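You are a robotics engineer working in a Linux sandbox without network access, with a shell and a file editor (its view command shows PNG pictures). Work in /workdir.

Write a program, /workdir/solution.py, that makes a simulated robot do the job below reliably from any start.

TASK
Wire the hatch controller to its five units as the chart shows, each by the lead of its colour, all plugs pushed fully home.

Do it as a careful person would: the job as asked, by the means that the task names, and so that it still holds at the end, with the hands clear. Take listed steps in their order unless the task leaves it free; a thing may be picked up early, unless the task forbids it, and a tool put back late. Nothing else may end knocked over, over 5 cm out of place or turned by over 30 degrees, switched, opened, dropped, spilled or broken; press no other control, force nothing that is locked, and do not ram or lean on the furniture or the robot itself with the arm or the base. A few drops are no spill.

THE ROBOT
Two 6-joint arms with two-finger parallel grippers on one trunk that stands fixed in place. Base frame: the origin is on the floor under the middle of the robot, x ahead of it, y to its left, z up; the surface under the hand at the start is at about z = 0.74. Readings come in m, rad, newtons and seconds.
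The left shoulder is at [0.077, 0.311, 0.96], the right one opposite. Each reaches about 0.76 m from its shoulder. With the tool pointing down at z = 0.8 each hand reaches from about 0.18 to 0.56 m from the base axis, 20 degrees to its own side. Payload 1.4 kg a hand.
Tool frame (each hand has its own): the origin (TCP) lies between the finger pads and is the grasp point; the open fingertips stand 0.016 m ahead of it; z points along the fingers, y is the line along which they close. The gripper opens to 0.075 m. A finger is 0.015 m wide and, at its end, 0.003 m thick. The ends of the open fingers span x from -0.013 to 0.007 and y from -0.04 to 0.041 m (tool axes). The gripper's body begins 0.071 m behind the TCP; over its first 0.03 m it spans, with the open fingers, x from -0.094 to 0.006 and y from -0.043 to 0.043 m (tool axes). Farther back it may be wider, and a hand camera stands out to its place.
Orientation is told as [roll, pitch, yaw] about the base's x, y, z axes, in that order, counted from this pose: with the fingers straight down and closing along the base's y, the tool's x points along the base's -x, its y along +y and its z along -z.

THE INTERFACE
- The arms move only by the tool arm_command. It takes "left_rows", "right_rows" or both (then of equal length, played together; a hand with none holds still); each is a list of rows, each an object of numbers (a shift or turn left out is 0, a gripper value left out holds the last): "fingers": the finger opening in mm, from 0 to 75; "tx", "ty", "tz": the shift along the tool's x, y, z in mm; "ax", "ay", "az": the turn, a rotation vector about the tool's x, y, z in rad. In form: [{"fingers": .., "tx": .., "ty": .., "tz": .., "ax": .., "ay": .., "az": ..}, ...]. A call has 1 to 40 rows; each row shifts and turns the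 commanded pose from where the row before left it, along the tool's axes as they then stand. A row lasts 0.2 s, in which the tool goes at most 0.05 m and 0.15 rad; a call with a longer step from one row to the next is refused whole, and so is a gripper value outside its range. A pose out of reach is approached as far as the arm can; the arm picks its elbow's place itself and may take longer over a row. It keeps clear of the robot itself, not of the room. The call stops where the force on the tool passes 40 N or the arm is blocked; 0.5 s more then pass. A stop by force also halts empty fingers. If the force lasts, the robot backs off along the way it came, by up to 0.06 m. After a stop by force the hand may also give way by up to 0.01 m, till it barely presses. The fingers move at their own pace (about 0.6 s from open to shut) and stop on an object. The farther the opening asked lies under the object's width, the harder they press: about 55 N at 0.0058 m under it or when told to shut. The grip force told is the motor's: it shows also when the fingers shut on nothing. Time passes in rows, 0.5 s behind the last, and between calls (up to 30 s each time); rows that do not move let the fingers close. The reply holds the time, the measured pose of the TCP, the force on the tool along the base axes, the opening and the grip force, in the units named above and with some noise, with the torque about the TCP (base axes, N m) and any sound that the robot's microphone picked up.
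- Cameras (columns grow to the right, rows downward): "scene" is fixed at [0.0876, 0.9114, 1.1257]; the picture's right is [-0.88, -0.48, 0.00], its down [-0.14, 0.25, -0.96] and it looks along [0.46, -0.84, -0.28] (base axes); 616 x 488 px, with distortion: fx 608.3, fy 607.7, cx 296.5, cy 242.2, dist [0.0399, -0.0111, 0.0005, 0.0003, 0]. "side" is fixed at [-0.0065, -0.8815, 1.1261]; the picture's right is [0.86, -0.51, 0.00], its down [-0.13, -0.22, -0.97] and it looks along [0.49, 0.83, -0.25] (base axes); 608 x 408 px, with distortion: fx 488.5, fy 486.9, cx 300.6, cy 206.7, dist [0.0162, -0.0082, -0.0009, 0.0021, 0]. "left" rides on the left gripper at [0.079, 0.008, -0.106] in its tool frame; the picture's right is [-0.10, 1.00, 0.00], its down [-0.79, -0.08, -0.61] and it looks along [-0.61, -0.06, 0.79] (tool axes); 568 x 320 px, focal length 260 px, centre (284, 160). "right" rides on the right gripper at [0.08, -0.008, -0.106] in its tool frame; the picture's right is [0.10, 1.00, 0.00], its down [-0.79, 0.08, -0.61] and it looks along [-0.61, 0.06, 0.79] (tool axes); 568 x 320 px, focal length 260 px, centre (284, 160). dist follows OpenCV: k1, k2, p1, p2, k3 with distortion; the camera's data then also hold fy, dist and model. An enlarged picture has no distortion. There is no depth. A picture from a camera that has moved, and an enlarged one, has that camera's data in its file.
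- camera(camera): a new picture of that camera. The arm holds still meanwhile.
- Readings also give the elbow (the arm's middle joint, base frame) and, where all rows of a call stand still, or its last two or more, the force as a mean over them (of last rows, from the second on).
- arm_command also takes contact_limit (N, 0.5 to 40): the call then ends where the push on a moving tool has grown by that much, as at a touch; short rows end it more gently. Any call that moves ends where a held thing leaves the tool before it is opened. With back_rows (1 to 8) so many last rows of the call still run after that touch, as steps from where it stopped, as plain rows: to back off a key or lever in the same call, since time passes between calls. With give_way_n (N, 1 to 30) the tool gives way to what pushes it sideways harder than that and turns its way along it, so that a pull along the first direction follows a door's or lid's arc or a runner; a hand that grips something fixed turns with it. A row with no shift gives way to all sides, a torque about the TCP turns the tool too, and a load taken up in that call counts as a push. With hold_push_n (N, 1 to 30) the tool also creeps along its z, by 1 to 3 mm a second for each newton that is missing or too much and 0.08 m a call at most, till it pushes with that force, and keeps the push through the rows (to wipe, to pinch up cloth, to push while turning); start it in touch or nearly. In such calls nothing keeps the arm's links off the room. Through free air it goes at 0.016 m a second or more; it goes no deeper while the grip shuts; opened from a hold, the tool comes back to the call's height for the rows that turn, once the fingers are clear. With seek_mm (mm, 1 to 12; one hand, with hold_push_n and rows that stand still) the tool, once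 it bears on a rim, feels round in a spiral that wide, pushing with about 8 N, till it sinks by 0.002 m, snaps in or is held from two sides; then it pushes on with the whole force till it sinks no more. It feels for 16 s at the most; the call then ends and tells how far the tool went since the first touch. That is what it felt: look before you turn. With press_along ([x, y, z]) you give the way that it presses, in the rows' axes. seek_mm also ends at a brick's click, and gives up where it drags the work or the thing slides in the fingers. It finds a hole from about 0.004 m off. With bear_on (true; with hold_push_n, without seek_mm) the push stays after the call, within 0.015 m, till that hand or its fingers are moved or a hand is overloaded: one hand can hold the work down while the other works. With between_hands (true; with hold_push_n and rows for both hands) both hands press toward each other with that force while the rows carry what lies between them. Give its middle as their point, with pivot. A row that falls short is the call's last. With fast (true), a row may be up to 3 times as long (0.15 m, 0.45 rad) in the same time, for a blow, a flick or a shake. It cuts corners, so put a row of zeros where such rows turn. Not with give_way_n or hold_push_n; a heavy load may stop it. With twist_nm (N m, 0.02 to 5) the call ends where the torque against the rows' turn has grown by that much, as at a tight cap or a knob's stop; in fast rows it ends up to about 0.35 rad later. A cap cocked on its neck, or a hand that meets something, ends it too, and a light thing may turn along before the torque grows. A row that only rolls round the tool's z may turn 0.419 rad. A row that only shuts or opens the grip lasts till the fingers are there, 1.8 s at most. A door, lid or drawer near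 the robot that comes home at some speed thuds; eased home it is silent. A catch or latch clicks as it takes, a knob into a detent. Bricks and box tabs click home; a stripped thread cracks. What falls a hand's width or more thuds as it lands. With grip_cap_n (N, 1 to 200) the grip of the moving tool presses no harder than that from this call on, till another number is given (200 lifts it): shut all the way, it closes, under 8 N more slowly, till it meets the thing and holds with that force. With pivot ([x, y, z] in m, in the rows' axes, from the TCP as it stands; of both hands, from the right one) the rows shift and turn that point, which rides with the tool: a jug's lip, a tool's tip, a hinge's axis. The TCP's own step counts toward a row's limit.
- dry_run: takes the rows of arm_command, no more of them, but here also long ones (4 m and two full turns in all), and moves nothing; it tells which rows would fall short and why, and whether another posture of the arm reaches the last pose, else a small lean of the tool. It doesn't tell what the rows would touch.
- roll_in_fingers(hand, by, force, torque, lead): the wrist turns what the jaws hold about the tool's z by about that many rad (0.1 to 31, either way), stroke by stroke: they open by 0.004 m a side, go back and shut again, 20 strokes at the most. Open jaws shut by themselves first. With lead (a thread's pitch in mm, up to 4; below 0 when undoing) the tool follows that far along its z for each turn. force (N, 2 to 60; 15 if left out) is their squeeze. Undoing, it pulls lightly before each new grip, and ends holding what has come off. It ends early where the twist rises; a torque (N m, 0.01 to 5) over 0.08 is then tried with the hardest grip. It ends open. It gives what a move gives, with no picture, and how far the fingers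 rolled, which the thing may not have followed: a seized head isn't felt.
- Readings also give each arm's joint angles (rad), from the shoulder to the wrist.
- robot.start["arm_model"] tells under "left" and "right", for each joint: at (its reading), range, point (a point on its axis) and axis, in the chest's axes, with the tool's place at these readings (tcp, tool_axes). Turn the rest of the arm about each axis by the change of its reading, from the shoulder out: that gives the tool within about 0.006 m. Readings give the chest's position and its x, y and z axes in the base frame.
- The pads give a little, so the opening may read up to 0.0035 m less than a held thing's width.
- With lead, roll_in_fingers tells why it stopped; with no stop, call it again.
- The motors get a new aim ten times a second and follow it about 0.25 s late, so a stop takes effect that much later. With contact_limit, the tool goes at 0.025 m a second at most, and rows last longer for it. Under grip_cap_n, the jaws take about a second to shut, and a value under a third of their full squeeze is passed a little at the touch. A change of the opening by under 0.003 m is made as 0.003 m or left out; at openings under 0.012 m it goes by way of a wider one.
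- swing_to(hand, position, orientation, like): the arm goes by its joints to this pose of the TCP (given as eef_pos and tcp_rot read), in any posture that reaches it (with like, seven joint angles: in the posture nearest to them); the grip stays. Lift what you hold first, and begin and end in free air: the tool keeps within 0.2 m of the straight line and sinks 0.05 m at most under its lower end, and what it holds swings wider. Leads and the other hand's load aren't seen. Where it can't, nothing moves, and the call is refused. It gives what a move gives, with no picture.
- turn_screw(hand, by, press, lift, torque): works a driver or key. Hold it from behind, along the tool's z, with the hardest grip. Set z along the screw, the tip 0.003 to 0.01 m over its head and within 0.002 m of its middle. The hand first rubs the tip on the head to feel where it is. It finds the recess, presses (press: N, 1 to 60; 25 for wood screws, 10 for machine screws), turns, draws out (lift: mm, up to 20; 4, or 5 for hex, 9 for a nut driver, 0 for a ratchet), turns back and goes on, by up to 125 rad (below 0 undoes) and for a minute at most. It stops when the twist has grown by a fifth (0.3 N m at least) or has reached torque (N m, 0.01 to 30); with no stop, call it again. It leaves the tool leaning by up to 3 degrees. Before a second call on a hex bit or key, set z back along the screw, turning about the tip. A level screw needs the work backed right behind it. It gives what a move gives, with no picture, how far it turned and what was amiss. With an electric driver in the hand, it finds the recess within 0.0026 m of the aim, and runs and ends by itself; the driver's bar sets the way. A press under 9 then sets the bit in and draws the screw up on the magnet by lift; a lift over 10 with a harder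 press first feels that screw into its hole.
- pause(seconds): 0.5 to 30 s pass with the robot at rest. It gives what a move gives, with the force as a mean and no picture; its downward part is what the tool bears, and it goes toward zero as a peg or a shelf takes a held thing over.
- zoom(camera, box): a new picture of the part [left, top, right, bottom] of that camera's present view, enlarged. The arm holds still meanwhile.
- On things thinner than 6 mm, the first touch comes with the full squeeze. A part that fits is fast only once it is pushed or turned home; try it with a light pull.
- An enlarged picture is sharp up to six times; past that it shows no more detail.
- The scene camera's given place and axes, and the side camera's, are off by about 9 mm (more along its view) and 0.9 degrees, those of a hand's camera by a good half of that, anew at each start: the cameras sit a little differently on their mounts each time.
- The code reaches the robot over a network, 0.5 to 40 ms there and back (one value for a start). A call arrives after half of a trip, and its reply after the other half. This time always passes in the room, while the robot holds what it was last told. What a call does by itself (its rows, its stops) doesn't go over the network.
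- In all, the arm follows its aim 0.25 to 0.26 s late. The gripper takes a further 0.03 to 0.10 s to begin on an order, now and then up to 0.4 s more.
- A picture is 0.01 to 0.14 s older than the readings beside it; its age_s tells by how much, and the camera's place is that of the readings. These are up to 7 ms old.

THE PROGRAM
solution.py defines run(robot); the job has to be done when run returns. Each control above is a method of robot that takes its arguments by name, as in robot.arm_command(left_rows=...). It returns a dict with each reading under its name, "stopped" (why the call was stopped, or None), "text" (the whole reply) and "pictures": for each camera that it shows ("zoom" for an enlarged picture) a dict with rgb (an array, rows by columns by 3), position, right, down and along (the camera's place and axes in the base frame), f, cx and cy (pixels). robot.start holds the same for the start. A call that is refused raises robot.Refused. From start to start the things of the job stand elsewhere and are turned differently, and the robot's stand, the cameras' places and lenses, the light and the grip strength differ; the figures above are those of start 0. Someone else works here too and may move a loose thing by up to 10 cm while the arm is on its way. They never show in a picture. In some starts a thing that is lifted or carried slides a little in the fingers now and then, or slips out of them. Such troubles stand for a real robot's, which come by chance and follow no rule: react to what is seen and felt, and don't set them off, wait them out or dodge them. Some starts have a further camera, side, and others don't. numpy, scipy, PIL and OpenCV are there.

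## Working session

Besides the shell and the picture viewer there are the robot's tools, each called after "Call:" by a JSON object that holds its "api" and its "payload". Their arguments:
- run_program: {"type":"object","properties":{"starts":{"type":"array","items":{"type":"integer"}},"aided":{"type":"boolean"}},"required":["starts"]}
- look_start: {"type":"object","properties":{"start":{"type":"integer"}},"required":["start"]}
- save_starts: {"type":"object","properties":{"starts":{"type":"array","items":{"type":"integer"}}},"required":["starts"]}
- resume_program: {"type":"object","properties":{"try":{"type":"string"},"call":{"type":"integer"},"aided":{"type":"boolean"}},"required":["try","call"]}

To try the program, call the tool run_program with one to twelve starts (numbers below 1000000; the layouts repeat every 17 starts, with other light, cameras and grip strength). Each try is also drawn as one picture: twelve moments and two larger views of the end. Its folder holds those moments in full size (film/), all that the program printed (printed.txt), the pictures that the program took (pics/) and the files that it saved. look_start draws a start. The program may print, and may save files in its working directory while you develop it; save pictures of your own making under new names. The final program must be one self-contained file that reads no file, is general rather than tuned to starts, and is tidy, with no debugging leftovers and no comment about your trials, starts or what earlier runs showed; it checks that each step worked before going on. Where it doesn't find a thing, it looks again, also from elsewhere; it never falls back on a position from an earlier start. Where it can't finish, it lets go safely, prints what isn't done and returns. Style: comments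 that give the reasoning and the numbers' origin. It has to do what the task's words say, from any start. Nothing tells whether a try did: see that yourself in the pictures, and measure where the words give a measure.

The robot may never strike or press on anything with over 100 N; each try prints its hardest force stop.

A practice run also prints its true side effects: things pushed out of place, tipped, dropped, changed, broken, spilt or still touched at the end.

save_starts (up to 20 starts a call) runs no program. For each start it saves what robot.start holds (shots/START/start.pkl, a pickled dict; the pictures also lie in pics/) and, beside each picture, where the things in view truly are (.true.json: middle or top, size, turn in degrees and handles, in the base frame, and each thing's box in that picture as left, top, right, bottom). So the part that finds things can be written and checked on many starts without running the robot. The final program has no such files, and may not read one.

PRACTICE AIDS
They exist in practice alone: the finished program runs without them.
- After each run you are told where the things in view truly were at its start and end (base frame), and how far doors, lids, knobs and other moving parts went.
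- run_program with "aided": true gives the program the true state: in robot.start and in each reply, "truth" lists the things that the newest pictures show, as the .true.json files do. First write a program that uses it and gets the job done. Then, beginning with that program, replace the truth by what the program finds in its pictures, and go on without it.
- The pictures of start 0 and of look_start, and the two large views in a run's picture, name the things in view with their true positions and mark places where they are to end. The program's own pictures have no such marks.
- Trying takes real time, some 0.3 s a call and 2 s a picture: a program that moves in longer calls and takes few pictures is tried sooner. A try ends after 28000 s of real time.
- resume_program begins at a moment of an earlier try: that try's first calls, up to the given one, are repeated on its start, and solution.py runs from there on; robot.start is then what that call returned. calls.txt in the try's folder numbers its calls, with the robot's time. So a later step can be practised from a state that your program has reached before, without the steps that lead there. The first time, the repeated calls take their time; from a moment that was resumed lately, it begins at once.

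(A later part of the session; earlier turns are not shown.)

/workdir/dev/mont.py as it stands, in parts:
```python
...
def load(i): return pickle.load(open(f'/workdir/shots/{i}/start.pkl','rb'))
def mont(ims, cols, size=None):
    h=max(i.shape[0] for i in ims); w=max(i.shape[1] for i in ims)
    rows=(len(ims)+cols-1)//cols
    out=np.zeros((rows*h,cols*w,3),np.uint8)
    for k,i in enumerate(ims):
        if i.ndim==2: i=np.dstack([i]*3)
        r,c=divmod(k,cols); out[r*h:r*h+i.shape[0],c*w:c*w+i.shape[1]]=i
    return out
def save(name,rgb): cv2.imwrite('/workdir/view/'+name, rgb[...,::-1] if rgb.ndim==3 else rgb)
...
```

View /workdir/view/scene0.png

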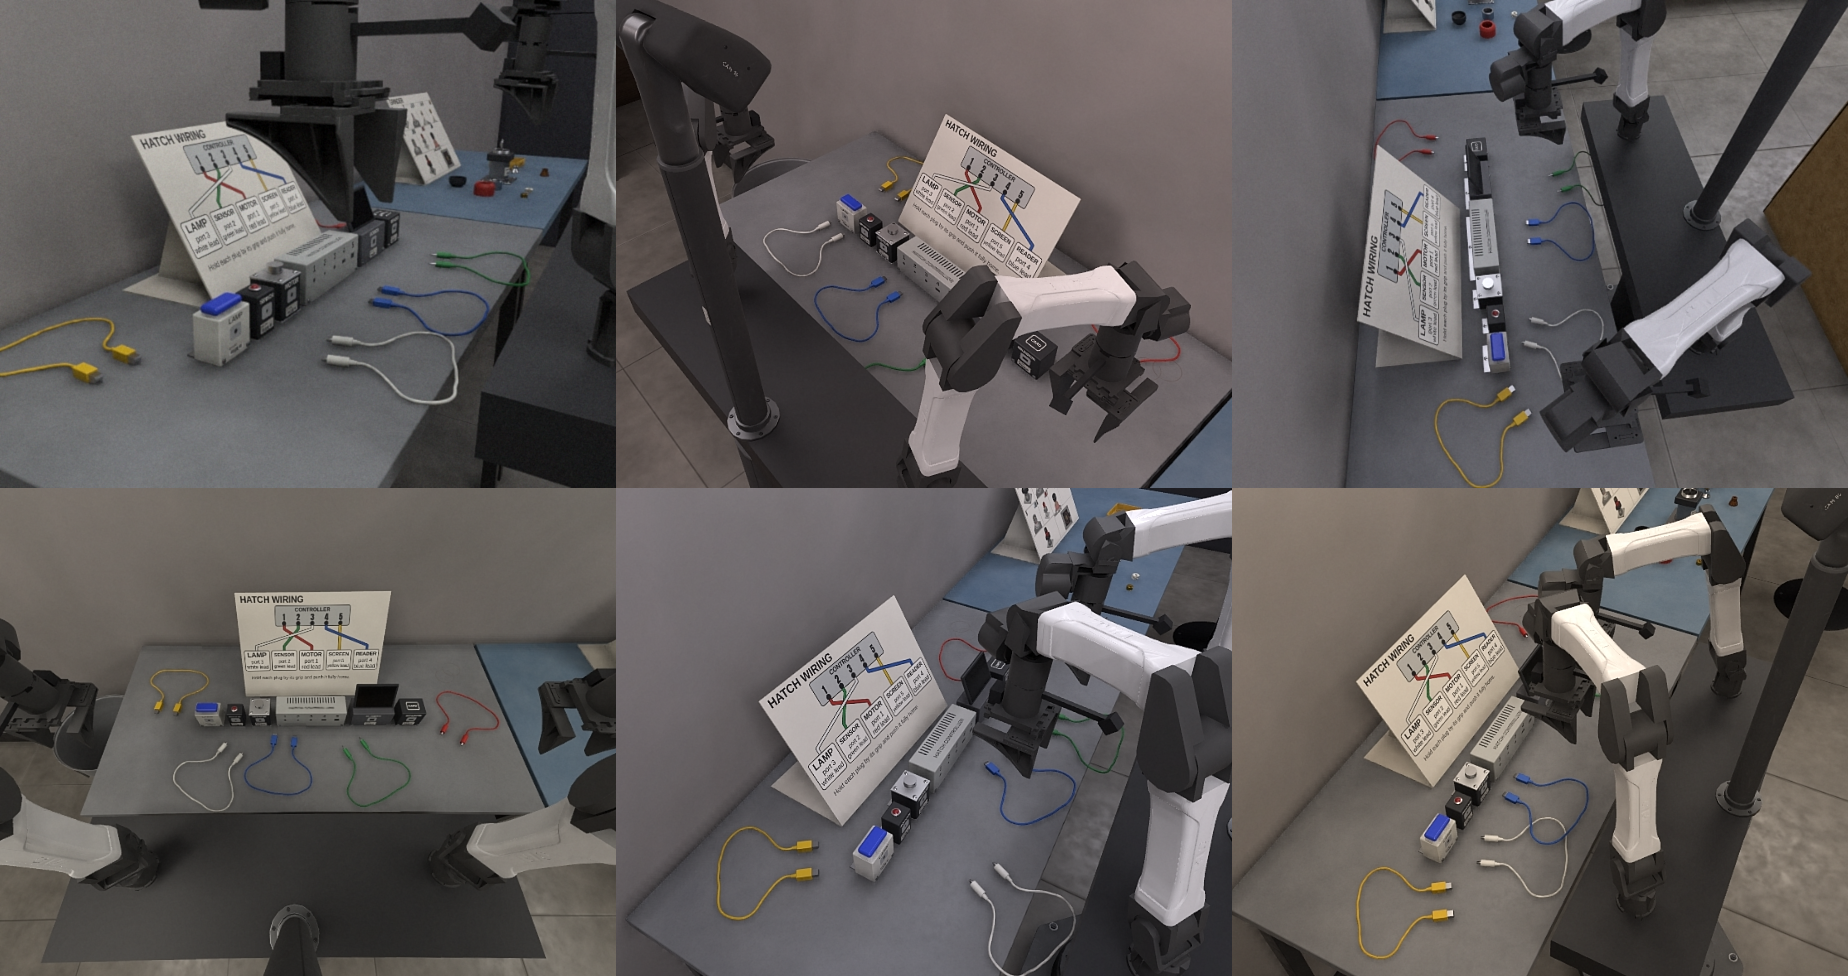

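View /workdir/view/scene1.png

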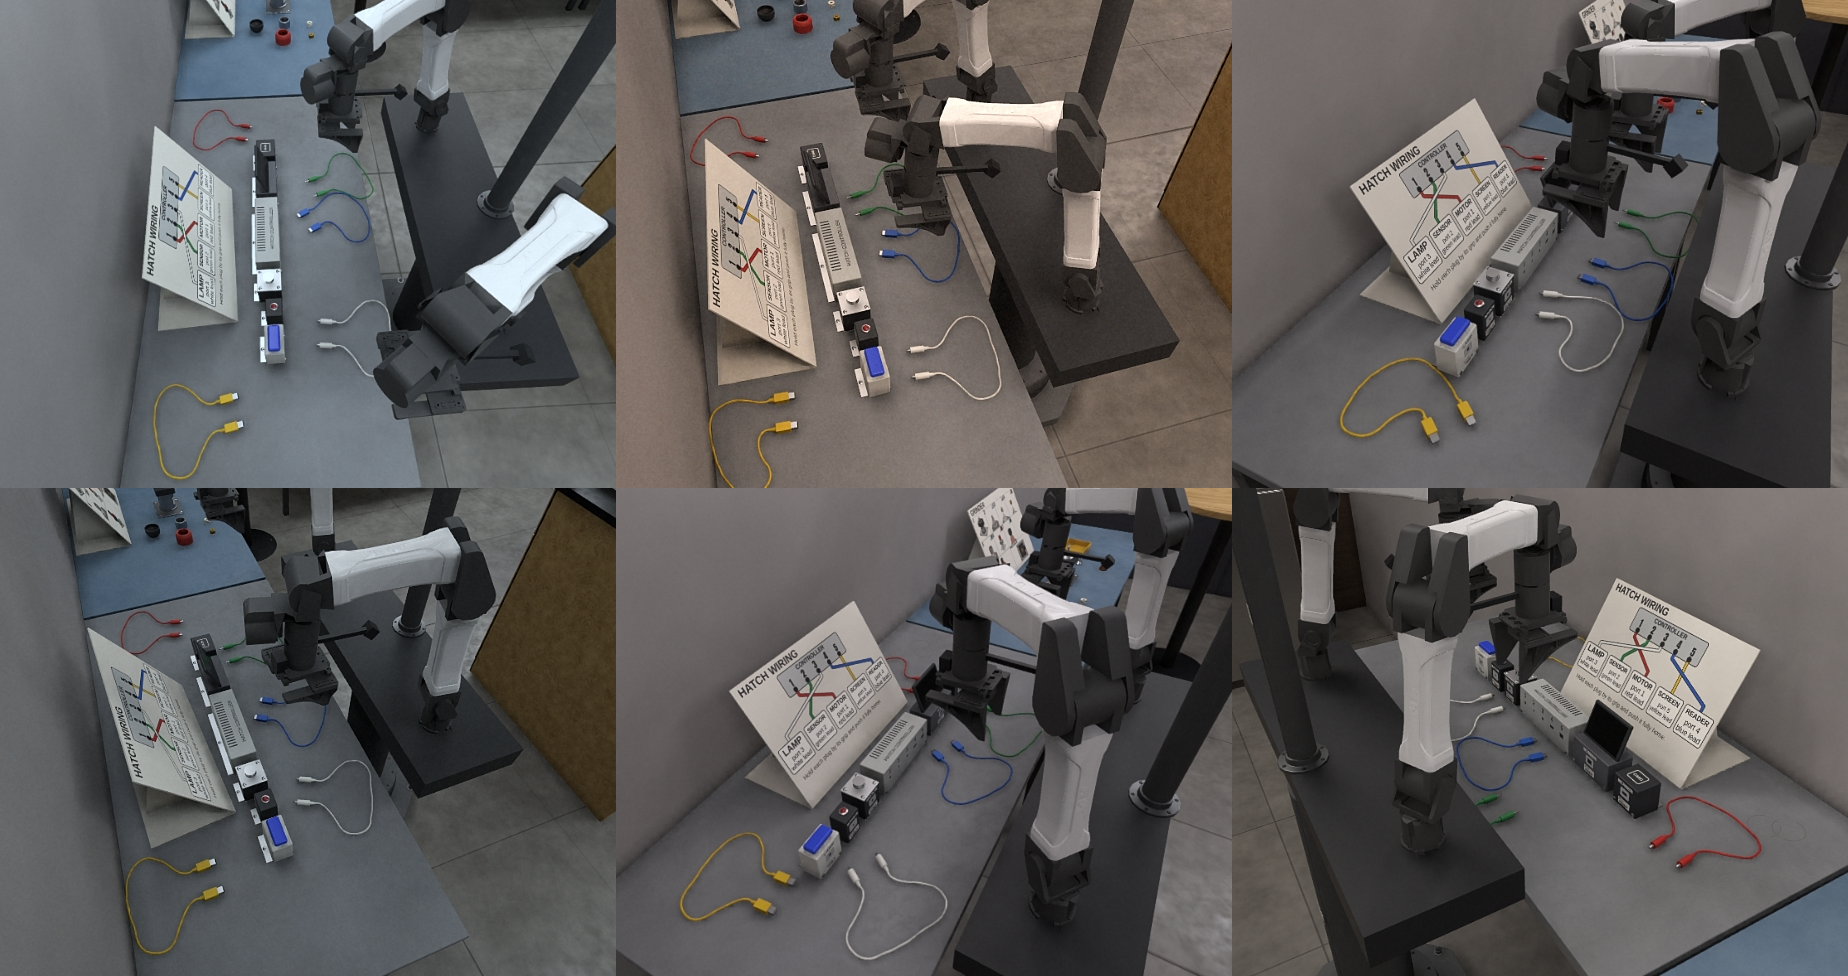

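View /workdir/view/scene2.png

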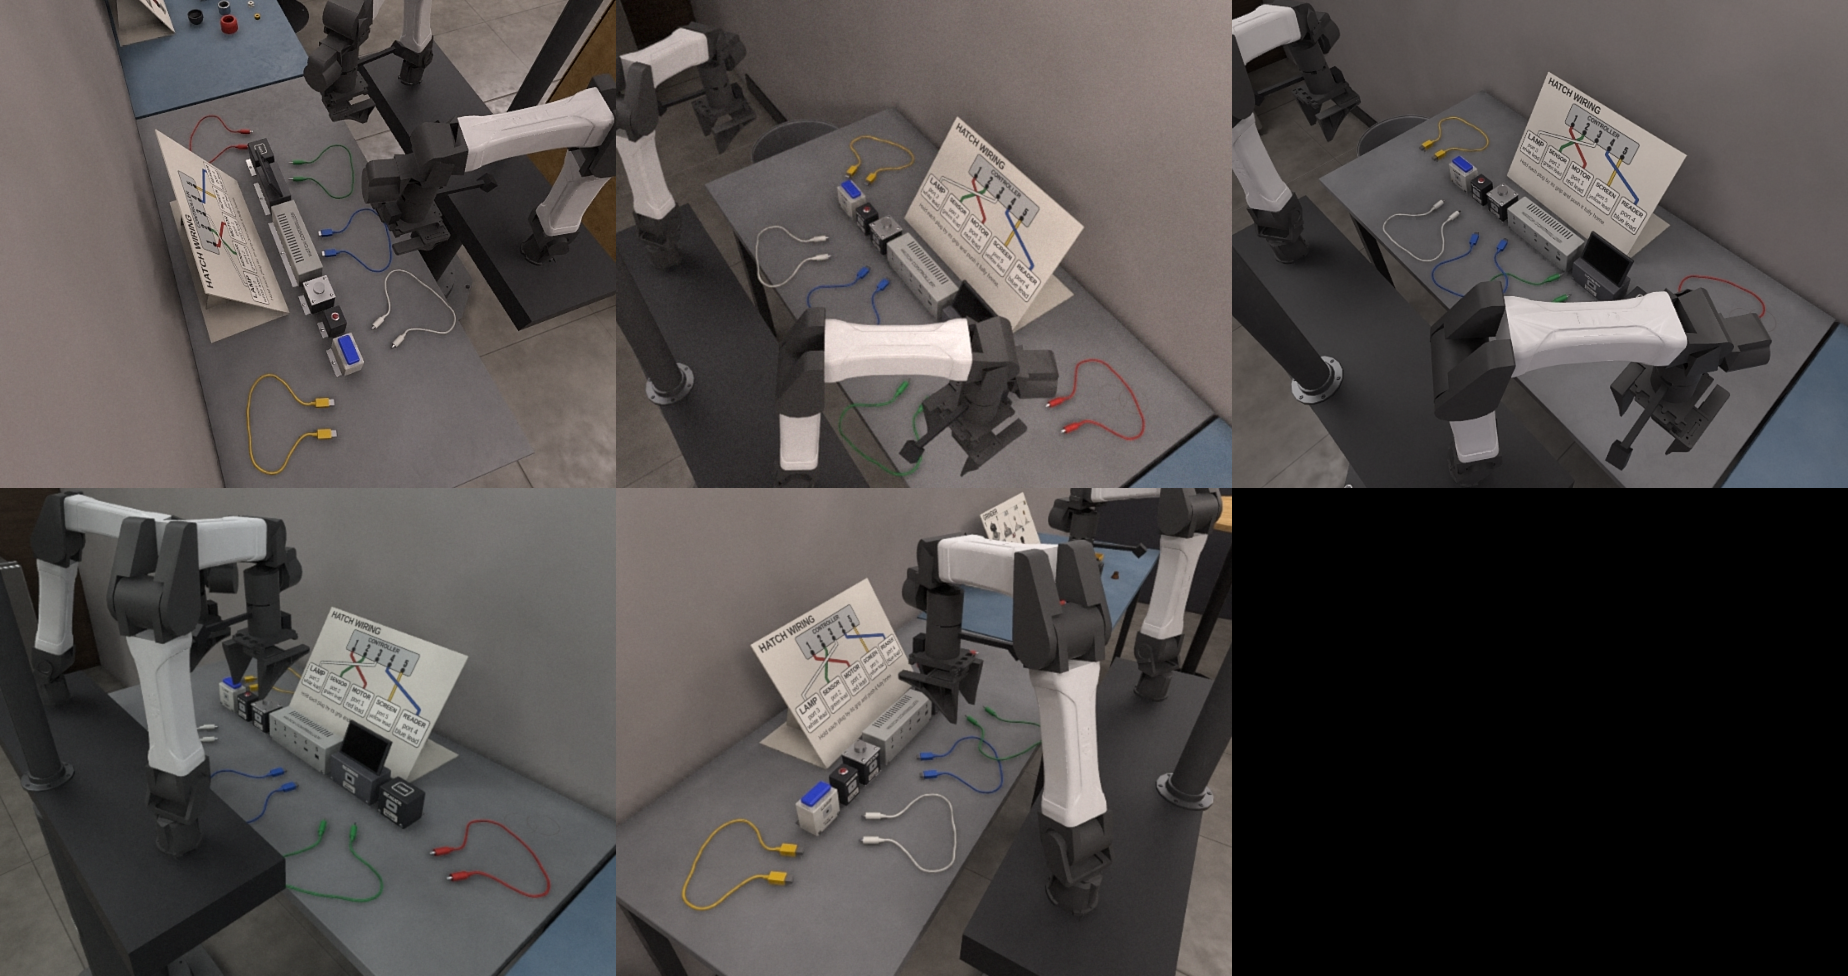

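```bash
cd /workdir; cat > dev/kin.py <<'E'
import numpy as np, time, pickle
from scipy.spatial.transform import Rotation as Rot
DOWN=np.diag([-1.,1.,-1.])
def rotv(v):
    v=np.asarray(v,float); a=np.sqrt(v@v)
    if a<1e-12: return np.eye(3)
    x,y,z=v/a; K=np.array([[0,-z,y],[z,0,-x],[-y,x,0]])
    return np.eye(3)+np.sin(a)*K+(1-np.cos(a))*K@K
def logr(R): return Rot.from_matrix(R).as_rotvec()
def rpy2R(r): return Rot.from_euler('xyz',r).as_matrix()@DOWN
def R2rpy(R): return Rot.from_matrix(R@DOWN).as_euler('xyz')
def toolR(yaw,tilt,roll=0):
    return rotv([0,0,yaw])@rotv([roll,0,0])@rotv([0,-tilt,0])@DOWN
class Kin:
    def __init__(s,start,side):
        m=start['arm_model'][side]; idx=[0,1,3,4,5,6]
        C=np.array(start['chest axes']).T; c=np.array(start['chest position'])
        s.q0=np.array(m['at'])[idx]; s.lim=np.array(m['range'])[idx]
        s.pt=np.array(m['point'])[idx]@C.T+c; ax=np.array(m['axis'])[idx]@C.T
        s.ax=ax/np.linalg.norm(ax,axis=1)[:,None]
        s.p0=C@np.array(m['tcp'])+c; s.R0=Rot.from_matrix(C@np.array(m['tool_axes']).T).as_matrix()
    def fk(s,q,full=False):
        R=np.eye(3); t=np.zeros(3); P=[];A=[]
        for i in range(6):
            P.append(R@s.pt[i]+t); A.append(R@s.ax[i])
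            Ri=rotv(s.ax[i]*(q[i]-s.q0[i])); t=t+R@(s.pt[i]-Ri@s.pt[i]); R=R@Ri
        if full: return R@s.p0+t,R@s.R0,np.array(P),np.array(A)
        return R@s.p0+t,R@s.R0
    def ik(s,p,R,q=None,it=60):
        q=np.array(s.q0 if q is None else q,float)
        for _ in range(it):
            pp,RR,P,A=s.fk(q,True)
            e=np.r_[p-pp,0.3*logr(R@RR.T)]
            if e@e<1e-9: break
            J=np.vstack([np.cross(A,pp-P).T,0.3*A.T])
            d=np.linalg.solve(J.T@J+1e-4*np.eye(6),J.T@e)
            d*=min(1,0.4/np.abs(d).max())
            q=np.clip(q+d,s.lim[:,0],s.lim[:,1])
        return q,np.linalg.norm(e)
E
cat > /tmp/a.py <<'E'
import sys; sys.path.insert(0,'/workdir/dev')
from kin import *; from mont import *
np.set_printoptions(precision=2,suppress=True,linewidth=200)
k=Kin(load(0),'left')
for tilt in [0,15,30,45]:
    print('tilt',tilt,'yaw 0, z=0.765; cols y=0.5..-0.3')
    for x in [0.25,0.3,0.35,0.4,0.45,0.5,0.55,0.6,0.65,0.7]:
        row=''
        for y in np.arange(0.5,-0.31,-0.05):
            q0=k.q0.copy(); q0[0]=-np.arctan2(y-0.3,x-0.06); q0[1]=0.6;q0[5]=q0[0]
            q,e=k.ik(np.array([x,y,0.765]),toolR(0,np.radians(tilt)),q0)
            m=np.minimum(q-k.lim[:,0],k.lim[:,1]-q).min()
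            row+=' %4.2f'%m if e<1e-3 else '   - '
        print('%.2f'%x,row)
print(k.pt,k.ax,k.lim)
E
python3 /tmp/a.py
```

```text
tilt 0 yaw 0, z=0.765; cols y=0.5..-0.3
0.25  0.87 0.74 0.63 0.57 0.55 0.57 0.63 0.74 0.87 0.98 0.89 0.78 0.65 0.45   -    -    - 
0.30  0.97 0.93 0.84 0.78 0.76 0.78 0.84 0.93 0.97 0.90 0.81 0.69 0.53 0.21   -    -    - 
0.35  0.87 0.93 0.97 0.99 1.00 0.99 0.97 0.93 0.87 0.80 0.70 0.56 0.35   -    -    -    - 
0.40  0.75 0.81 0.85 0.88 0.89 0.88 0.85 0.81 0.75 0.67 0.55 0.36   -    -    -    -    - 
0.45  0.59 0.66 0.71 0.74 0.75 0.74 0.71 0.66 0.59 0.48 0.28   -    -    -    -    -    - 
0.50  0.32 0.45 0.52 0.55 0.56 0.55 0.52 0.45 0.32   -    -    -    -    -    -    -    - 
0.55    -    -    -    -  0.15   -    -    -    -    -    -    -    -    -    -    -    - 
0.60    -    -    -    -    -    -    -    -    -    -    -    -    -    -    -    -    - 
0.65    -    -    -    -    -    -    -    -    -    -    -    -    -    -    -    -    - 
0.70    -    -    -    -    -    -    -    -    -    -    -    -    -    -    -    -    - 
tilt 15 yaw 0, z=0.765; cols y=0.5..-0.3
0.25  0.67 0.52 0.40 0.32 0.29 0.32 0.40 0.52 0.67 0.85 1.05 0.98 0.84 0.67 0.36   -    - 
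0.30  0.82 0.69 0.58 0.52 0.49 0.52 0.58 0.69 0.82 0.99 1.07 0.94 0.80 0.59   -    -    - 
0.35  1.01 0.88 0.78 0.72 0.70 0.72 0.78 0.88 1.01 1.11 1.01 0.88 0.71 0.44   -    -    - 
0.40  1.12 1.09 1.00 0.95 0.93 0.95 1.00 1.09 1.12 1.03 0.92 0.78 0.57   -    -    -    - 
0.45  1.01 1.08 1.13 1.16 1.17 1.16 1.13 1.08 1.01 0.92 0.79 0.62   -    -    -    -    - 
0.50  0.87 0.95 1.00 1.03 1.04 1.03 1.00 0.95 0.87 0.76 0.59   -    -    -    -    -    - 
0.55  0.66 0.76 0.83 0.86 0.87 0.86 0.83 0.76 0.66 0.36   -    -    -    -    -    -    - 
0.60    -    -  0.46 0.58 0.61 0.58 0.46   -    -    -    -    -    -    -    -    -    - 
0.65    -    -    -    -    -    -    -    -    -    -    -    -    -    -    -    -    - 
0.70    -    -    -    -    -    -    -    -    -    -    -    -    -    -    -    -    - 
tilt 30 yaw 0, z=0.765; cols y=0.5..-0.3
0.25  0.50 0.33 0.18 0.08 0.04 0.08 0.18 0.32 0.50 0.69 0.90 0.93 0.88 0.84 0.60   -    - 
0.30  0.62 0.46 0.34 0.26 0.23 0.26 0.34 0.46 0.62 0.80 1.00 1.06 1.00 0.84 0.55   -    - 
0.35  0.77 0.63 0.52 0.45 0.43 0.45 0.52 0.63 0.77 0.93 1.13 1.11 1.00 0.80   -    -    - 
0.40  0.94 0.82 0.72 0.66 0.64 0.66 0.72 0.82 0.94 1.10 1.17 1.12 0.95 0.71   -    -    - 
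0.45  1.15 1.03 0.94 0.88 0.86 0.88 0.94 1.03 1.15 1.24 1.19 1.05 0.85   -    -    -    - 
0.50  1.28 1.27 1.18 1.13 1.11 1.13 1.18 1.26 1.28 1.19 1.09 0.92 0.29   -    -    -    - 
0.55  1.13 1.19 1.24 1.27 1.28 1.27 1.24 1.19 1.13 1.04 0.89 0.21   -    -    -    -    - 
0.60  0.93 1.01 1.07 1.10 1.11 1.10 1.07 1.01 0.93 0.68   -    -    -    -    -    -    - 
0.65    -  0.51 0.73 0.83 0.86 0.83 0.73 0.51   -    -    -    -    -    -    -    -    - 
0.70    -    -    -    -    -    -    -    -    -    -    -    -    -    -    -    -    - 
tilt 45 yaw 0, z=0.765; cols y=0.5..-0.3
0.25  0.37 0.17   -    -    -    -    -  0.17 0.36 0.57 0.80 0.79 0.78 0.78 0.75   -    - 
0.30  0.44 0.27 0.12 0.02   -  0.02 0.12 0.27 0.44 0.64 0.85 0.83 0.81 0.80 0.79   -    - 
0.35  0.56 0.41 0.29 0.21 0.18 0.21 0.29 0.41 0.56 0.74 0.91 0.88 0.85 0.84 0.79   -    - 
0.40  0.72 0.58 0.48 0.41 0.39 0.41 0.48 0.58 0.72 0.88 0.97 0.93 0.90 0.87 0.50   -    - 
0.45  0.89 0.77 0.68 0.62 0.60 0.62 0.68 0.77 0.89 1.05 1.02 0.97 0.94 0.86   -    -    - 
0.50  1.10 0.98 0.89 0.84 0.82 0.84 0.89 0.98 1.10 1.12 1.06 1.02 0.92 0.41   -    -    - 
0.55  1.22 1.22 1.13 1.08 1.06 1.08 1.13 1.21 1.22 1.15 1.06 0.93 0.61   -    -    -    - 
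0.60  1.09 1.15 1.19 1.22 1.22 1.22 1.19 1.15 1.09 1.01 0.90 0.58   -    -    -    -    - 
0.65  0.92 0.99 1.03 1.06 1.07 1.06 1.03 0.99 0.92 0.80   -    -    -    -    -    -    - 
0.70    -  0.67 0.81 0.85 0.86 0.85 0.81 0.67   -    -    -    -    -    -    -    -    - 
[[0.06 0.3  0.92]
 [0.08 0.31 0.96]
 [0.1  0.32 1.22]
 [0.31 0.46 1.26]
 [0.34 0.48 1.19]
 [0.31 0.46 1.15]] [[ 0.    0.   -1.  ]
 [-0.54  0.84  0.  ]
 [-0.54  0.84  0.  ]
 [-0.54  0.84  0.  ]
 [ 0.84  0.54  0.01]
 [-0.   -0.01  1.  ]] [[-2.58  3.02]
 [-1.54  2.06]
 [ 0.03  3.05]
 [-1.54  1.54]
 [ 0.03  3.11]
 [-2.06  2.06]]
```

```bash
cd /workdir; cat > dev/base0.py <<'E'
class Log:
    def __init__(s,r): s.r=r; s.log=[]; s.start=r.start; s.Refused=r.Refused; s.tag=''
    def __getattr__(s,n):
        f=getattr(s.r,n)
        def g(**k):
            t=time.time(); o=f(**k)
            d={a:b for a,b in o.items() if a!='pictures'}
            d['pictures']={c:{a:b for a,b in p.items()} for c,p in o.get('pictures',{}).items()}
            s.log.append((n,k,d,time.time()-t,s.tag)); return o
        return g
    def dump(s): pickle.dump((s.start,s.log),open('log.pkl','wb'))
class Arm0:
    def __init__(s,r,side):
        s.r=r; s.side=side; s.k=Kin(r.start,side); s.upd(r.start); s.cp=s.p.copy(); s.cR=s.R.copy()
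    def upd(s,o):
        s.o=o; s.p=np.array(o[s.side+'_eef_pos']); s.R=rpy2R(o[s.side+'_tcp_rot']); s.q=np.array(o[s.side+'_joint angles'])[[0,1,3,4,5,6]]
        s.f=np.array(o[s.side+'_wrist_force'])
    def rows(s,p0,R0,p,R,step=0.03,astep=0.12,n=None):
        w=logr(R0.T@R); n=n or max(1,int(np.ceil(max(np.linalg.norm(p-p0)/step,np.linalg.norm(w)/astep))))
        rows=[]; Rc=R0
        for i in range(n):
            t=Rc.T@(p-p0)/n*1000; a=w/n
            rows.append(dict(tx=float(t[0]),ty=float(t[1]),tz=float(t[2]),ax=float(a[0]),ay=float(a[1]),az=float(a[2]))); Rc=Rc@rotv(a)
        return rows
    def cmd(s,rows,**k):
        o=s.r.arm_command(**{s.side+'_rows':rows},**k); s.upd(o); return o
    def move(s,p,R,frm='meas',**k):
        p=np.array(p,float)
        o=s.cmd(s.rows(*((s.p,s.R) if frm=='meas' else (s.cp,s.cR)),p,R),**k); s.cp=p; s.cR=R
        print(s.side,frm,'t',o['time_s'],'err',np.round((s.p-p)*1e3,1),np.round(np.degrees(logr(s.R@R.T)),2),'F',s.f,o['stopped'])
        return o
E
cat > /tmp/main.py <<'E'
def run(robot):
    r=Log(robot)
    try:
        L=Arm0(r,'left'); Rr=Arm0(r,'right')
        R=toolR(0,np.radians(30))
        o=L.move([0.38,0.2,0.85],R); print(o['text']); print(list(o), list(o['pictures']))
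        o=L.cmd([{}]); print(o['text'])
        o=L.cmd([{}]); print(L.p)
        L.move([0.38,0.2,0.85],R)
        L.move([0.38,0.2,0.85],R)
        o=r.camera(camera='left'); print(o['text'])
        for y in [0.2,0.1,0.0]:
            L.move([0.42,y,0.80],R)
            L.move([0.42,y,0.80],R)
            o=r.camera(camera='left')
            o=r.zoom(camera='left',box=[142,60,426,220]); print(o['text']); print({a:(b if a!='rgb' else b.shape) for a,b in o['pictures']['zoom'].items()})
        for i in range(8):
            L.cmd([dict(ty=1.0)]); print('step',L.p,L.q,L.f)
        for i in range(8):
            L.cmd([dict(ty=-1.0)]); print('step',L.p,L.q,L.f)
        L.move([0.3,0.4,0.95],R)
        for y in [-0.2,-0.1]:
            Rr.move([0.42,y,0.80],R)
            Rr.move([0.42,y,0.80],R)
            o=r.camera(camera='right')
            o=r.zoom(camera='right',box=[184,40,384,240]);print({a:(b if a!='rgb' else b.shape) for a,b in o['pictures']['zoom'].items()})
        o=r.zoom(camera='right',box=[0,0,568,320]);print({a:(b if a!='rgb' else b.shape) for a,b in o['pictures']['zoom'].items()})
        o=r.zoom(camera='side',box=[150,100,450,350]);print({a:(b if a!='rgb' else b.shape) for a,b in o['pictures']['zoom'].items()})
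        print([(a[0],round(a[3],2)) for a in r.log])
    finally:
        r.dump()
E
cat dev/kin.py dev/base0.py /tmp/main.py > solution.py
```

```text
(no output)
```

Call:
{"api": "run_program", "payload": {"starts": [0], "aided": true}}

```text
start 0: the program ran to its end; ended at 33 s after 45 calls; force stops 0; side effects: none; picture: runs/002_start0/film.png
truly, at the start (base frame, m): red lead middle [0.741, -0.307, 0.743]; red plug middle [0.621, -0.303, 0.746], turned 119.0 degrees; red plug middle [0.65, -0.356, 0.746], turned 119.0 degrees; green lead middle [0.275, -0.258, 0.742]; green plug middle [0.371, -0.203, 0.746], turned -75.0 degrees; green plug middle [0.386, -0.26, 0.746], turned -75.0 degrees; white lead middle [0.287, 0.197, 0.742]; white plug middle [0.376, 0.253, 0.746], turned -75.0 degrees; white plug middle [0.395, 0.197, 0.746], turned -74.0 degrees; yellow lead middle [0.736, 0.397, 0.743]; yellow plug middle [0.633, 0.437, 0.747], turned 84.0 degrees; yellow plug middle [0.627, 0.378, 0.747], turned 84.0 degrees; blue lead middle [0.299, 0.0, 0.742]; blue plug middle [0.399, 0.035, 0.745], turned -84.0 degrees; blue plug middle [0.407, -0.023, 0.745], turned -87.0 degrees
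truly, at the end (base frame, m): red lead middle [0.741, -0.307, 0.743]; red plug middle [0.621, -0.303, 0.746], turned 119.0 degrees; red plug middle [0.65, -0.356, 0.746], turned 119.0 degrees; green lead middle [0.275, -0.258, 0.742]; green plug middle [0.371, -0.203, 0.746], turned -75.0 degrees; green plug middle [0.386, -0.26, 0.746], turned -75.0 degrees; white lead middle [0.287, 0.197, 0.742]; white plug middle [0.376, 0.253, 0.746], turned -75.0 degrees; white plug middle [0.395, 0.197, 0.746], turned -74.0 degrees; yellow lead middle [0.736, 0.397, 0.743]; yellow plug middle [0.633, 0.437, 0.747], turned 84.0 degrees; yellow plug middle [0.627, 0.378, 0.747], turned 84.0 degrees; blue lead middle [0.299, 0.0, 0.742]; blue plug middle [0.399, 0.035, 0.745], turned -84.0 degrees; blue plug middle [0.407, -0.023, 0.745], turned -87.0 degrees; wiring chart middle [0.719, -0.014, 0.873], turned -87.0 degrees
25 0.693] [-4.9  6.3  0.9]
step [ 4.192e-01 -3.000e-04  7.978e-01] [0.763 0.698 1.655 0.393 1.925 0.696] [-1.9  3.1  1.2]
left meas t 27.1 err [-1.7 -2.5 -4.5] [0.35 0.72 0.2 ] F [-0.5 -1.1 -3.1] None
right meas t 30.3 err [-1.5 -0.6  3.1] [0.35 0.03 0.2 ] F [-1.8 -0.9  1.5] None
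right meas t 31.0 err [-1.4 -0.8 -1.8] [0.05 0.32 0.03] F [-1.8 -0.7  1.4] None
{'position': array([ 0.2972, -0.2098,  0.8515]), 'right': array([-0.0853,  0.9952, -0.0476]), 'down': array([0.3794, 0.0766, 0.922 ]), 'along': array([ 0.9212,  0.0606, -0.3841]), 'f': 416.2, 'cx': 284.0, 'cy': 192.0, 'age_s': 0.035, 'rgb': (320, 568, 3)}
right meas t 32.4 err [ 2.5  0.3 -0.3] [ 0.35 -0.31  0.14] F [-3.7 -4.2  0.2] None
right meas t 33.1 err [1.2 0.6 0.1] [-0.   -0.42 -0.11] F [-1.2 -0.9  0.7] None
{'position': array([ 0.2995, -0.1083,  0.8519]), 'right': array([-0.0831,  0.9953, -0.0498]), 'down': array([0.3689, 0.0771, 0.9263]), 'along': array([ 0.9257,  0.0586, -0.3737]), 'f': 416.2, 'cx': 284.0, 'cy': 192.0, 'age_s': 0.05, 'rgb': (320, 568, 3)}
{'position': array([ 0.2995, -0.1083,  0.8519]), 'right': array([-0.0831,  0.9953, -0.0498]), 'down': array([0.3689, 0.0772, 0.9262]), 'along': array([ 0.9257,  0.0586, -0.3737]), 'f': 260.1, 'cx': 284.0, 'cy': 160.0, 'age_s': 0.037, 'rgb': (320, 568, 3)}
{'position': array([-0.0065, -0.8815,  1.1261]), 'right': array([ 0.8618, -0.5073,  0.    ]), 'down': array([-0.1293, -0.2197, -0.967 ]), 'along': array([ 0.4905,  0.8333, -0.2549]), 'f': 798.4, 'cx': 305.3, 'cy': 174.6, 'age_s': 0.028, 'rgb': (410, 608, 3)}
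[('arm_command', 1.82), ('arm_command', 0.7), ('arm_command', 0.72), ('arm_command', 0.76), ('arm_command', 1.19), ('camera', 0.57), ('arm_command', 1.16), ('arm_command', 0.75), ('camera', 0.5), ('zoom', 0.58), ('arm_command', 1.34), ('arm_command', 0.76), ('camera', 0.51), ('zoom', 0.5), ('arm_command', 1.41), ('arm_command', 1.23), ('camera', 0.59), ('zoom', 0.46), ('arm_command', 0.71), ('arm_command', 0.9), ('arm_command', 0.86), ('arm_command', 0.82), ('arm_command', 0.79), ('arm_command', 0.79), ('arm_command', 1.21), ('arm_command', 0.84), ('arm_command', 0.78), ('arm_command', 0.77), ('arm_command', 0.77), ('arm_command', 0.5), ('arm_command', 0.79), ('arm_command', 1.1), ('arm_command', 0.47), ('arm_command', 0.74), ('arm_command', 2.66), ('arm_command', 1.54), ('arm_command', 0.3), ('camera', 0.41), ('zoom', 0.39), ('arm_command', 0.55), ('arm_command', 0.59), ('camera', 0.33), ('zoom', 0.34), ('zoom', 0.37), ('zoom', 0.69)]
```

```bash
cd /workdir; ls runs/002_start0 runs/002_start0/*/ | head -80; head -c 5000 runs/002_start0/printed.txt; head -5 runs/002_start0/calls.txt | cut -c1-300; df -h /workdir
```

```text
runs/002_start0:
calls.txt
film
film.png
log.pkl
pics
printed.txt
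solution.py

runs/002_start0/film/:
00_0s.png
01_5s.png
02_5s.png
03_11s.png
04_16s.png
05_16s.png
06_21s.png
07_21s.png
08_27s.png
09_32s.png
10_32s.png
11_33s.png

runs/002_start0/pics/:
000_left.json
000_left.png
000_right.json
000_right.png
000_scene.json
000_scene.png
000_side.json
000_side.png
007_left.json
007_left.png
010_left.json
010_left.png
011_zoom.json
011_zoom.png
014_left.json
014_left.png
015_zoom.json
015_zoom.png
019_left.json
019_left.png
020_zoom.json
020_zoom.png
043_right.json
043_right.png
044_zoom.json
044_zoom.png
048_right.json
048_right.png
049_zoom.json
049_zoom.png
050_zoom.json
050_zoom.png
051_zoom.json
051_zoom.png
left meas t 3.0 err [ 1.1 -0.7  4.1] [-0.15 -0.31 -0.2 ] F [0.2 0.4 2.2] None
time_s: 3.0
left_eef_pos: [0.3811, 0.1993, 0.8541]
left_tcp_rot: [-0.003, -0.529, -0.002]
left_wrist_force: [0.2, 0.4, 2.2]
left_moment: [0.02, 0.12, -0.05]
left_gripper_width: 0.0751
left_grasp_force: 0.0
left_joint angles: [0.347, 0.099, 0.0, 2.292, 0.248, 1.738, 0.302]
left_elbow: [0.1031, 0.2839, 1.2231]
right_eef_pos: [0.2619, -0.4612, 1.0139]
right_tcp_rot: [-0.014, 0.002, -0.007]
right_wrist_force: [-0.2, -0.8, 0.4]
right_moment: [-0.02, 0.01, 0.02]
right_gripper_width: 0.0751
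right_grasp_force: 0.0
right_joint angles: [-0.574, 0.084, 0.0, 1.602, 1.449, 1.583, -0.567]
right_elbow: [0.0959, -0.323, 1.2228]
left joints allow a turn about the tool's z of: [2.443, -1.745]
chest position: [0.0001, -0.0001, 0.96]
chest axes: [[1.0, 0.0, 0.0], [0.0, 1.0, 0.0], [0.0, 0.0, 1.0]]
['stopped', 'text', 'time_s', 'left_eef_pos', 'left_tcp_rot', 'left_wrist_force', 'left_moment', 'left_gripper_width', 'left_grasp_force', 'left_joint angles', 'left_elbow', 'right_eef_pos', 'right_tcp_rot', 'right_wrist_force', 'right_moment', 'right_gripper_width', 'right_grasp_force', 'right_joint angles', 'right_elbow', "left joints allow a turn about the tool's z of", 'chest position', 'chest axes', 'truth', 'pictures'] []
time_s: 3.7
left_eef_pos: [0.3809, 0.1988, 0.8541]
left_tcp_rot: [-0.005, -0.529, -0.003]
left_wrist_force: [0.5, 0.6, 2.1]
left_mean force: [0.15, 0.78, 2.12]
left_moment: [-0.03, 0.06, -0.06]
left_gripper_width: 0.0751
left_grasp_force: 0.0
left_joint angles: [0.349, 0.099, 0.0, 2.292, 0.248, 1.738, 0.302]
left_elbow: [0.1031, 0.2839, 1.2231]
right_eef_pos: [0.262, -0.4612, 1.0139]
right_tcp_rot: [-0.014, 0.002, -0.007]
right_wrist_force: [-0.5, 0.3, -0.4]
right_mean force: [0.01, -0.19, -0.44]
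right_moment: [-0.01, -0.02, 0.0]
right_gripper_width: 0.0751
right_grasp_force: 0.1
right_joint angles: [-0.574, 0.084, 0.0, 1.602, 1.449, 1.583, -0.567]
right_elbow: [0.0959, -0.323, 1.2228]
left joints allow a turn about the tool's z of: [2.443, -1.745]
chest position: [0.0001, -0.0001, 0.96]
chest axes: [[1.0, 0.0, 0.0], [0.0, 1.0, 0.0], [0.0, 0.0, 1.0]]
[0.3809 0.1988 0.854 ]
left meas t 5.1 err [-0.6 -0.1 -0.6] [-0.2   0.09 -0.23] F [1.  1.  1.9] None
left meas t 5.9 err [-1.   0.6 -1.7] [0.   0.21 0.  ] F [-0.2 -0.1  1.5] None
taken
left meas t 7.0 err [-4.1  1.8 -2.1] [0.5  0.49 0.57] F [-3.  -0.8  0.9] None
left meas t 7.7 err [-0.6  1.1 -1.8] [0.25 0.09 0.37] F [-4.4  0.7  0.4] None
2.00 times; it has an f, cx and cy of its own
{'position': array([0.2978, 0.2079, 0.8511]), 'right': array([0.0787, 0.9955, 0.0524]), 'down': array([ 0.3763, -0.0783,  0.9232]), 'along': array([ 0.9231, -0.0529, -0.3807]), 'f': 520.3, 'cx': 284.0, 'cy': 200.0, 'age_s': 0.038, 'rgb': (320, 568, 3)}
left meas t 9.1 err [ 4.  -0.7  2.7] [-0.89 -1.   -0.64] F [-4.   2.9  1.1] None
left meas t 9.8 err [ 0.2 -0.6  0.7] [ 0.15  0.32 -0.09] F [-4.3  1.8 -0.5] None
2.00 times; it has an f, cx and cy of its own
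{'position': array([0.2987, 0.1074, 0.8542]), 'right': array([0.0862, 0.995 , 0.0516]), 'down': array([ 0.38  , -0.0806,  0.9215]), 'along': array([ 0.921 , -0.0598, -0.385 ]), 'f': 520.3, 'cx': 284.0, 'cy': 200.0, 'age_s': 0.02, 'rgb': (320, 568, 3)}
left meas t 11.2 err [0.4 0.4 2.2] [ 0.1   0.38 -0.06] F [-3.5  5.2  1. ] None
left meas t 11.9 err [ 0.7 -1.   2.1] [ 0.   -0.02  0.17] F [-0.2  1.7  2.5] None
2.00 times; it has an f, cx and cy of its own
{'position': array([0.2991, 0.0061, 0.8549]), 'right': array([0.0802, 0.9956, 0.0487]), 'down': array([ 0.3757, -0.0754,  0.9237]), 'along': array([ 0.9233, -0.0557, -0.3801]), 'f': 520.3, 'cx': 284.0, 'cy': 200.0, 'age_s': 0.045, 'rgb': (320, 568, 3)}
step [ 0.4211 -0.001   0.8024] [0.761 0.696 1.637 0.414 1.925 0.695] [0.3 0.3 1.7]
step [ 0.4216 -0.0009  0.8023] [0.761 0.696 1.637 0.412 1.925 0.695] [ 0.5 -0.2  0.7]
step [ 4.211e-01 -2.000e-04  8.011e-01] [0.759 0.696 1.642 0.407 1.925 0.695] [ 1.1 -0.5  1.9]
step [0.4209 0.0009 0.8005] [0.759 0.696 1.646 0.407 1.925 0.695] [ 1.6 -1.5  1.4]
step [0.4204 0.0024 0.7991] [0.757 0.696 1.653 0.4   1.925 0.693] [ 1.2 -1.8  1. ]
step [0.4196 0.0039 0.7972] [0.756 0.696 1.658 0.398 1.925 0.693] [-0.9  0.5  1.4]
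step [0.4198 0.0039 0.7973] [0.756 0.696 1.658 0.396 1.925 0.693] [ 0.3 -2.1  0.7]
step [0.4188 0.0048 0.7958] [0.756 0.696 1.667 0.391 1.925 0.691] [ 1.7 -2.4  0.3]
step [0.4188 0.0049 0.7957] [0.756 0.696 1.667 0.391 1.925 0.691] [ 1.3 -2.   0.3]
step [0.4186 0.0046 0.7956] [0.756 0.696 1.667 0.391 1.925 0.691] [ 0.6 -0.8 -0.1]
step [0.4186 0.0046 0.7956] [0.756 0.696 1.667 0.391 1.925 0.691] [-0.5  0.6  0.2]
step [0.4182 0.0046 0.7957] [0.757 0.696 1.667 0.391 1.925 0.693] [-0.7  0.7  0.1]
step [0.4179 0.0041 0.7956] [0.759 0.696 1.667 0.391 1.925 0.693] [-2.6  2.9  0.2]
step [0.4184 0.002  0.7963] [0.761 0.696 1.662 0.391 1.925 0.693] [-0.6  1.7  0.6]
step [0.4196 0.0014 0.7976] [0.759 0.698 1.656 0.393 1.925 0.693] [-4.9  6.3  0.9]
step [ 4.192e-01 -31 3.0 s arm_command
2 3.7 s arm_command
3 4.4 s arm_command
4 5.1 s arm_command
5 5.9 s arm_command
Filesystem      Size  Used Avail Use% Mounted on
/dev/vda        252G  1.4G   80G   2% /
```

View /workdir/runs/002_start0/film.png

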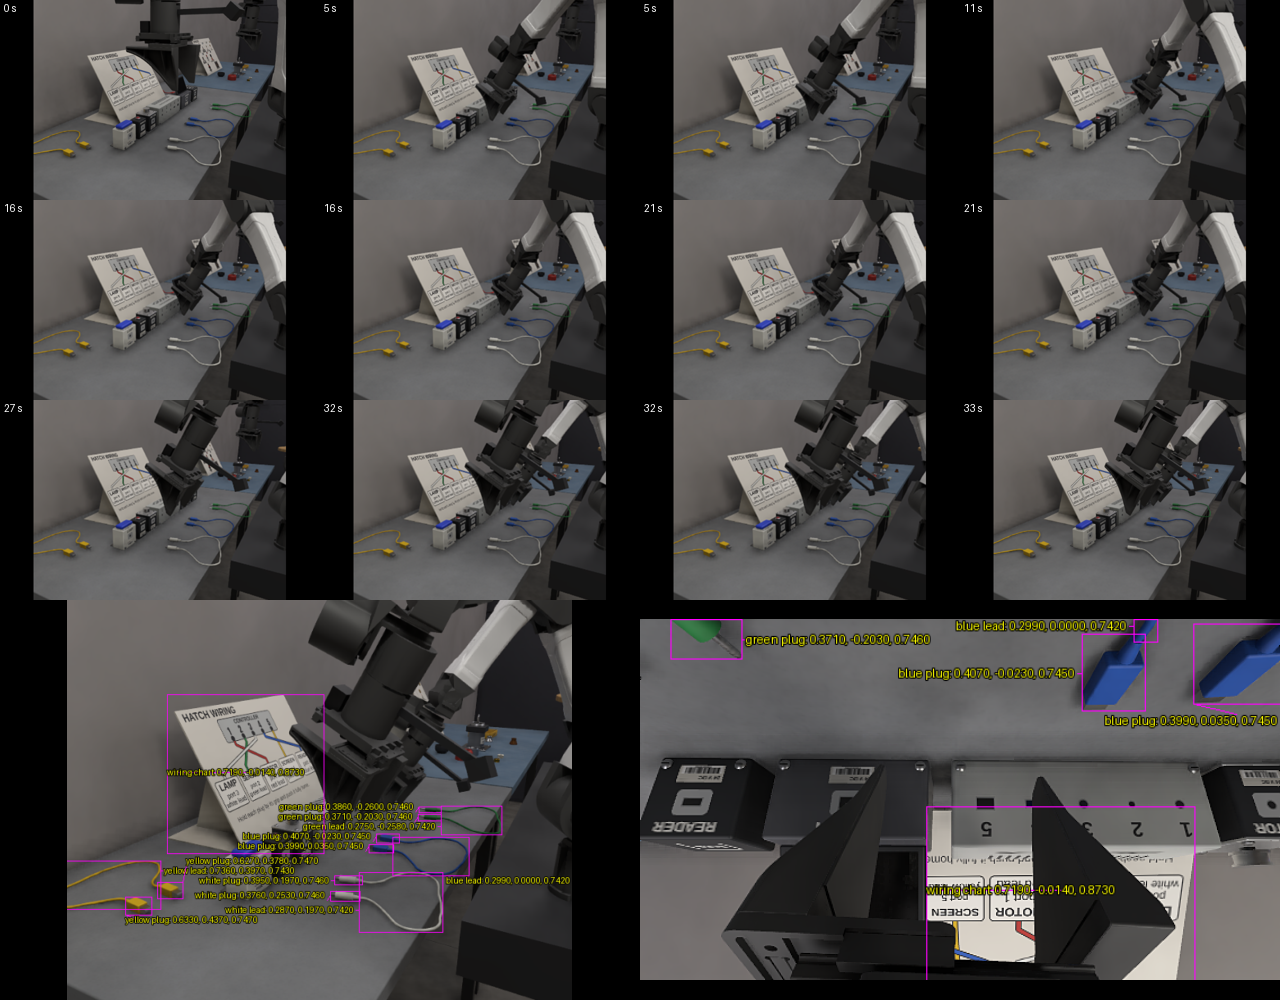

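```bash
cd /workdir; cat >> dev/mont.py <<'E'
def run(n):
    d=sorted(glob.glob(f'/workdir/runs/{n:03d}_*'))[0]
    return pickle.load(open(d+'/log.pkl','rb'))
def pics(log):
    out=[]
    for i,e in enumerate(log):
        for c,p in e[2]['pictures'].items():
            out.append(dict(p,cam=e[1].get('camera'),i=i,o=e[2],tag=e[4],box=e[1].get('box')))
    return out
def up(p): return np.ascontiguousarray(p['rgb'][::-1,::-1]) if p['cam'] in('left','right') else p['rgb']
E
python3 - <<'E'
import sys; sys.path.insert(0,'dev')
from mont import *
s,l=run(2); P=pics(l)
save('a.png',mont([up(p) for p in P[:10]]+[up(P[11])[:320,:568]],3))
print(list(P[0]['o']))
E
```

```text
['stopped', 'text', 'taken', 'truth', 'pictures']
```

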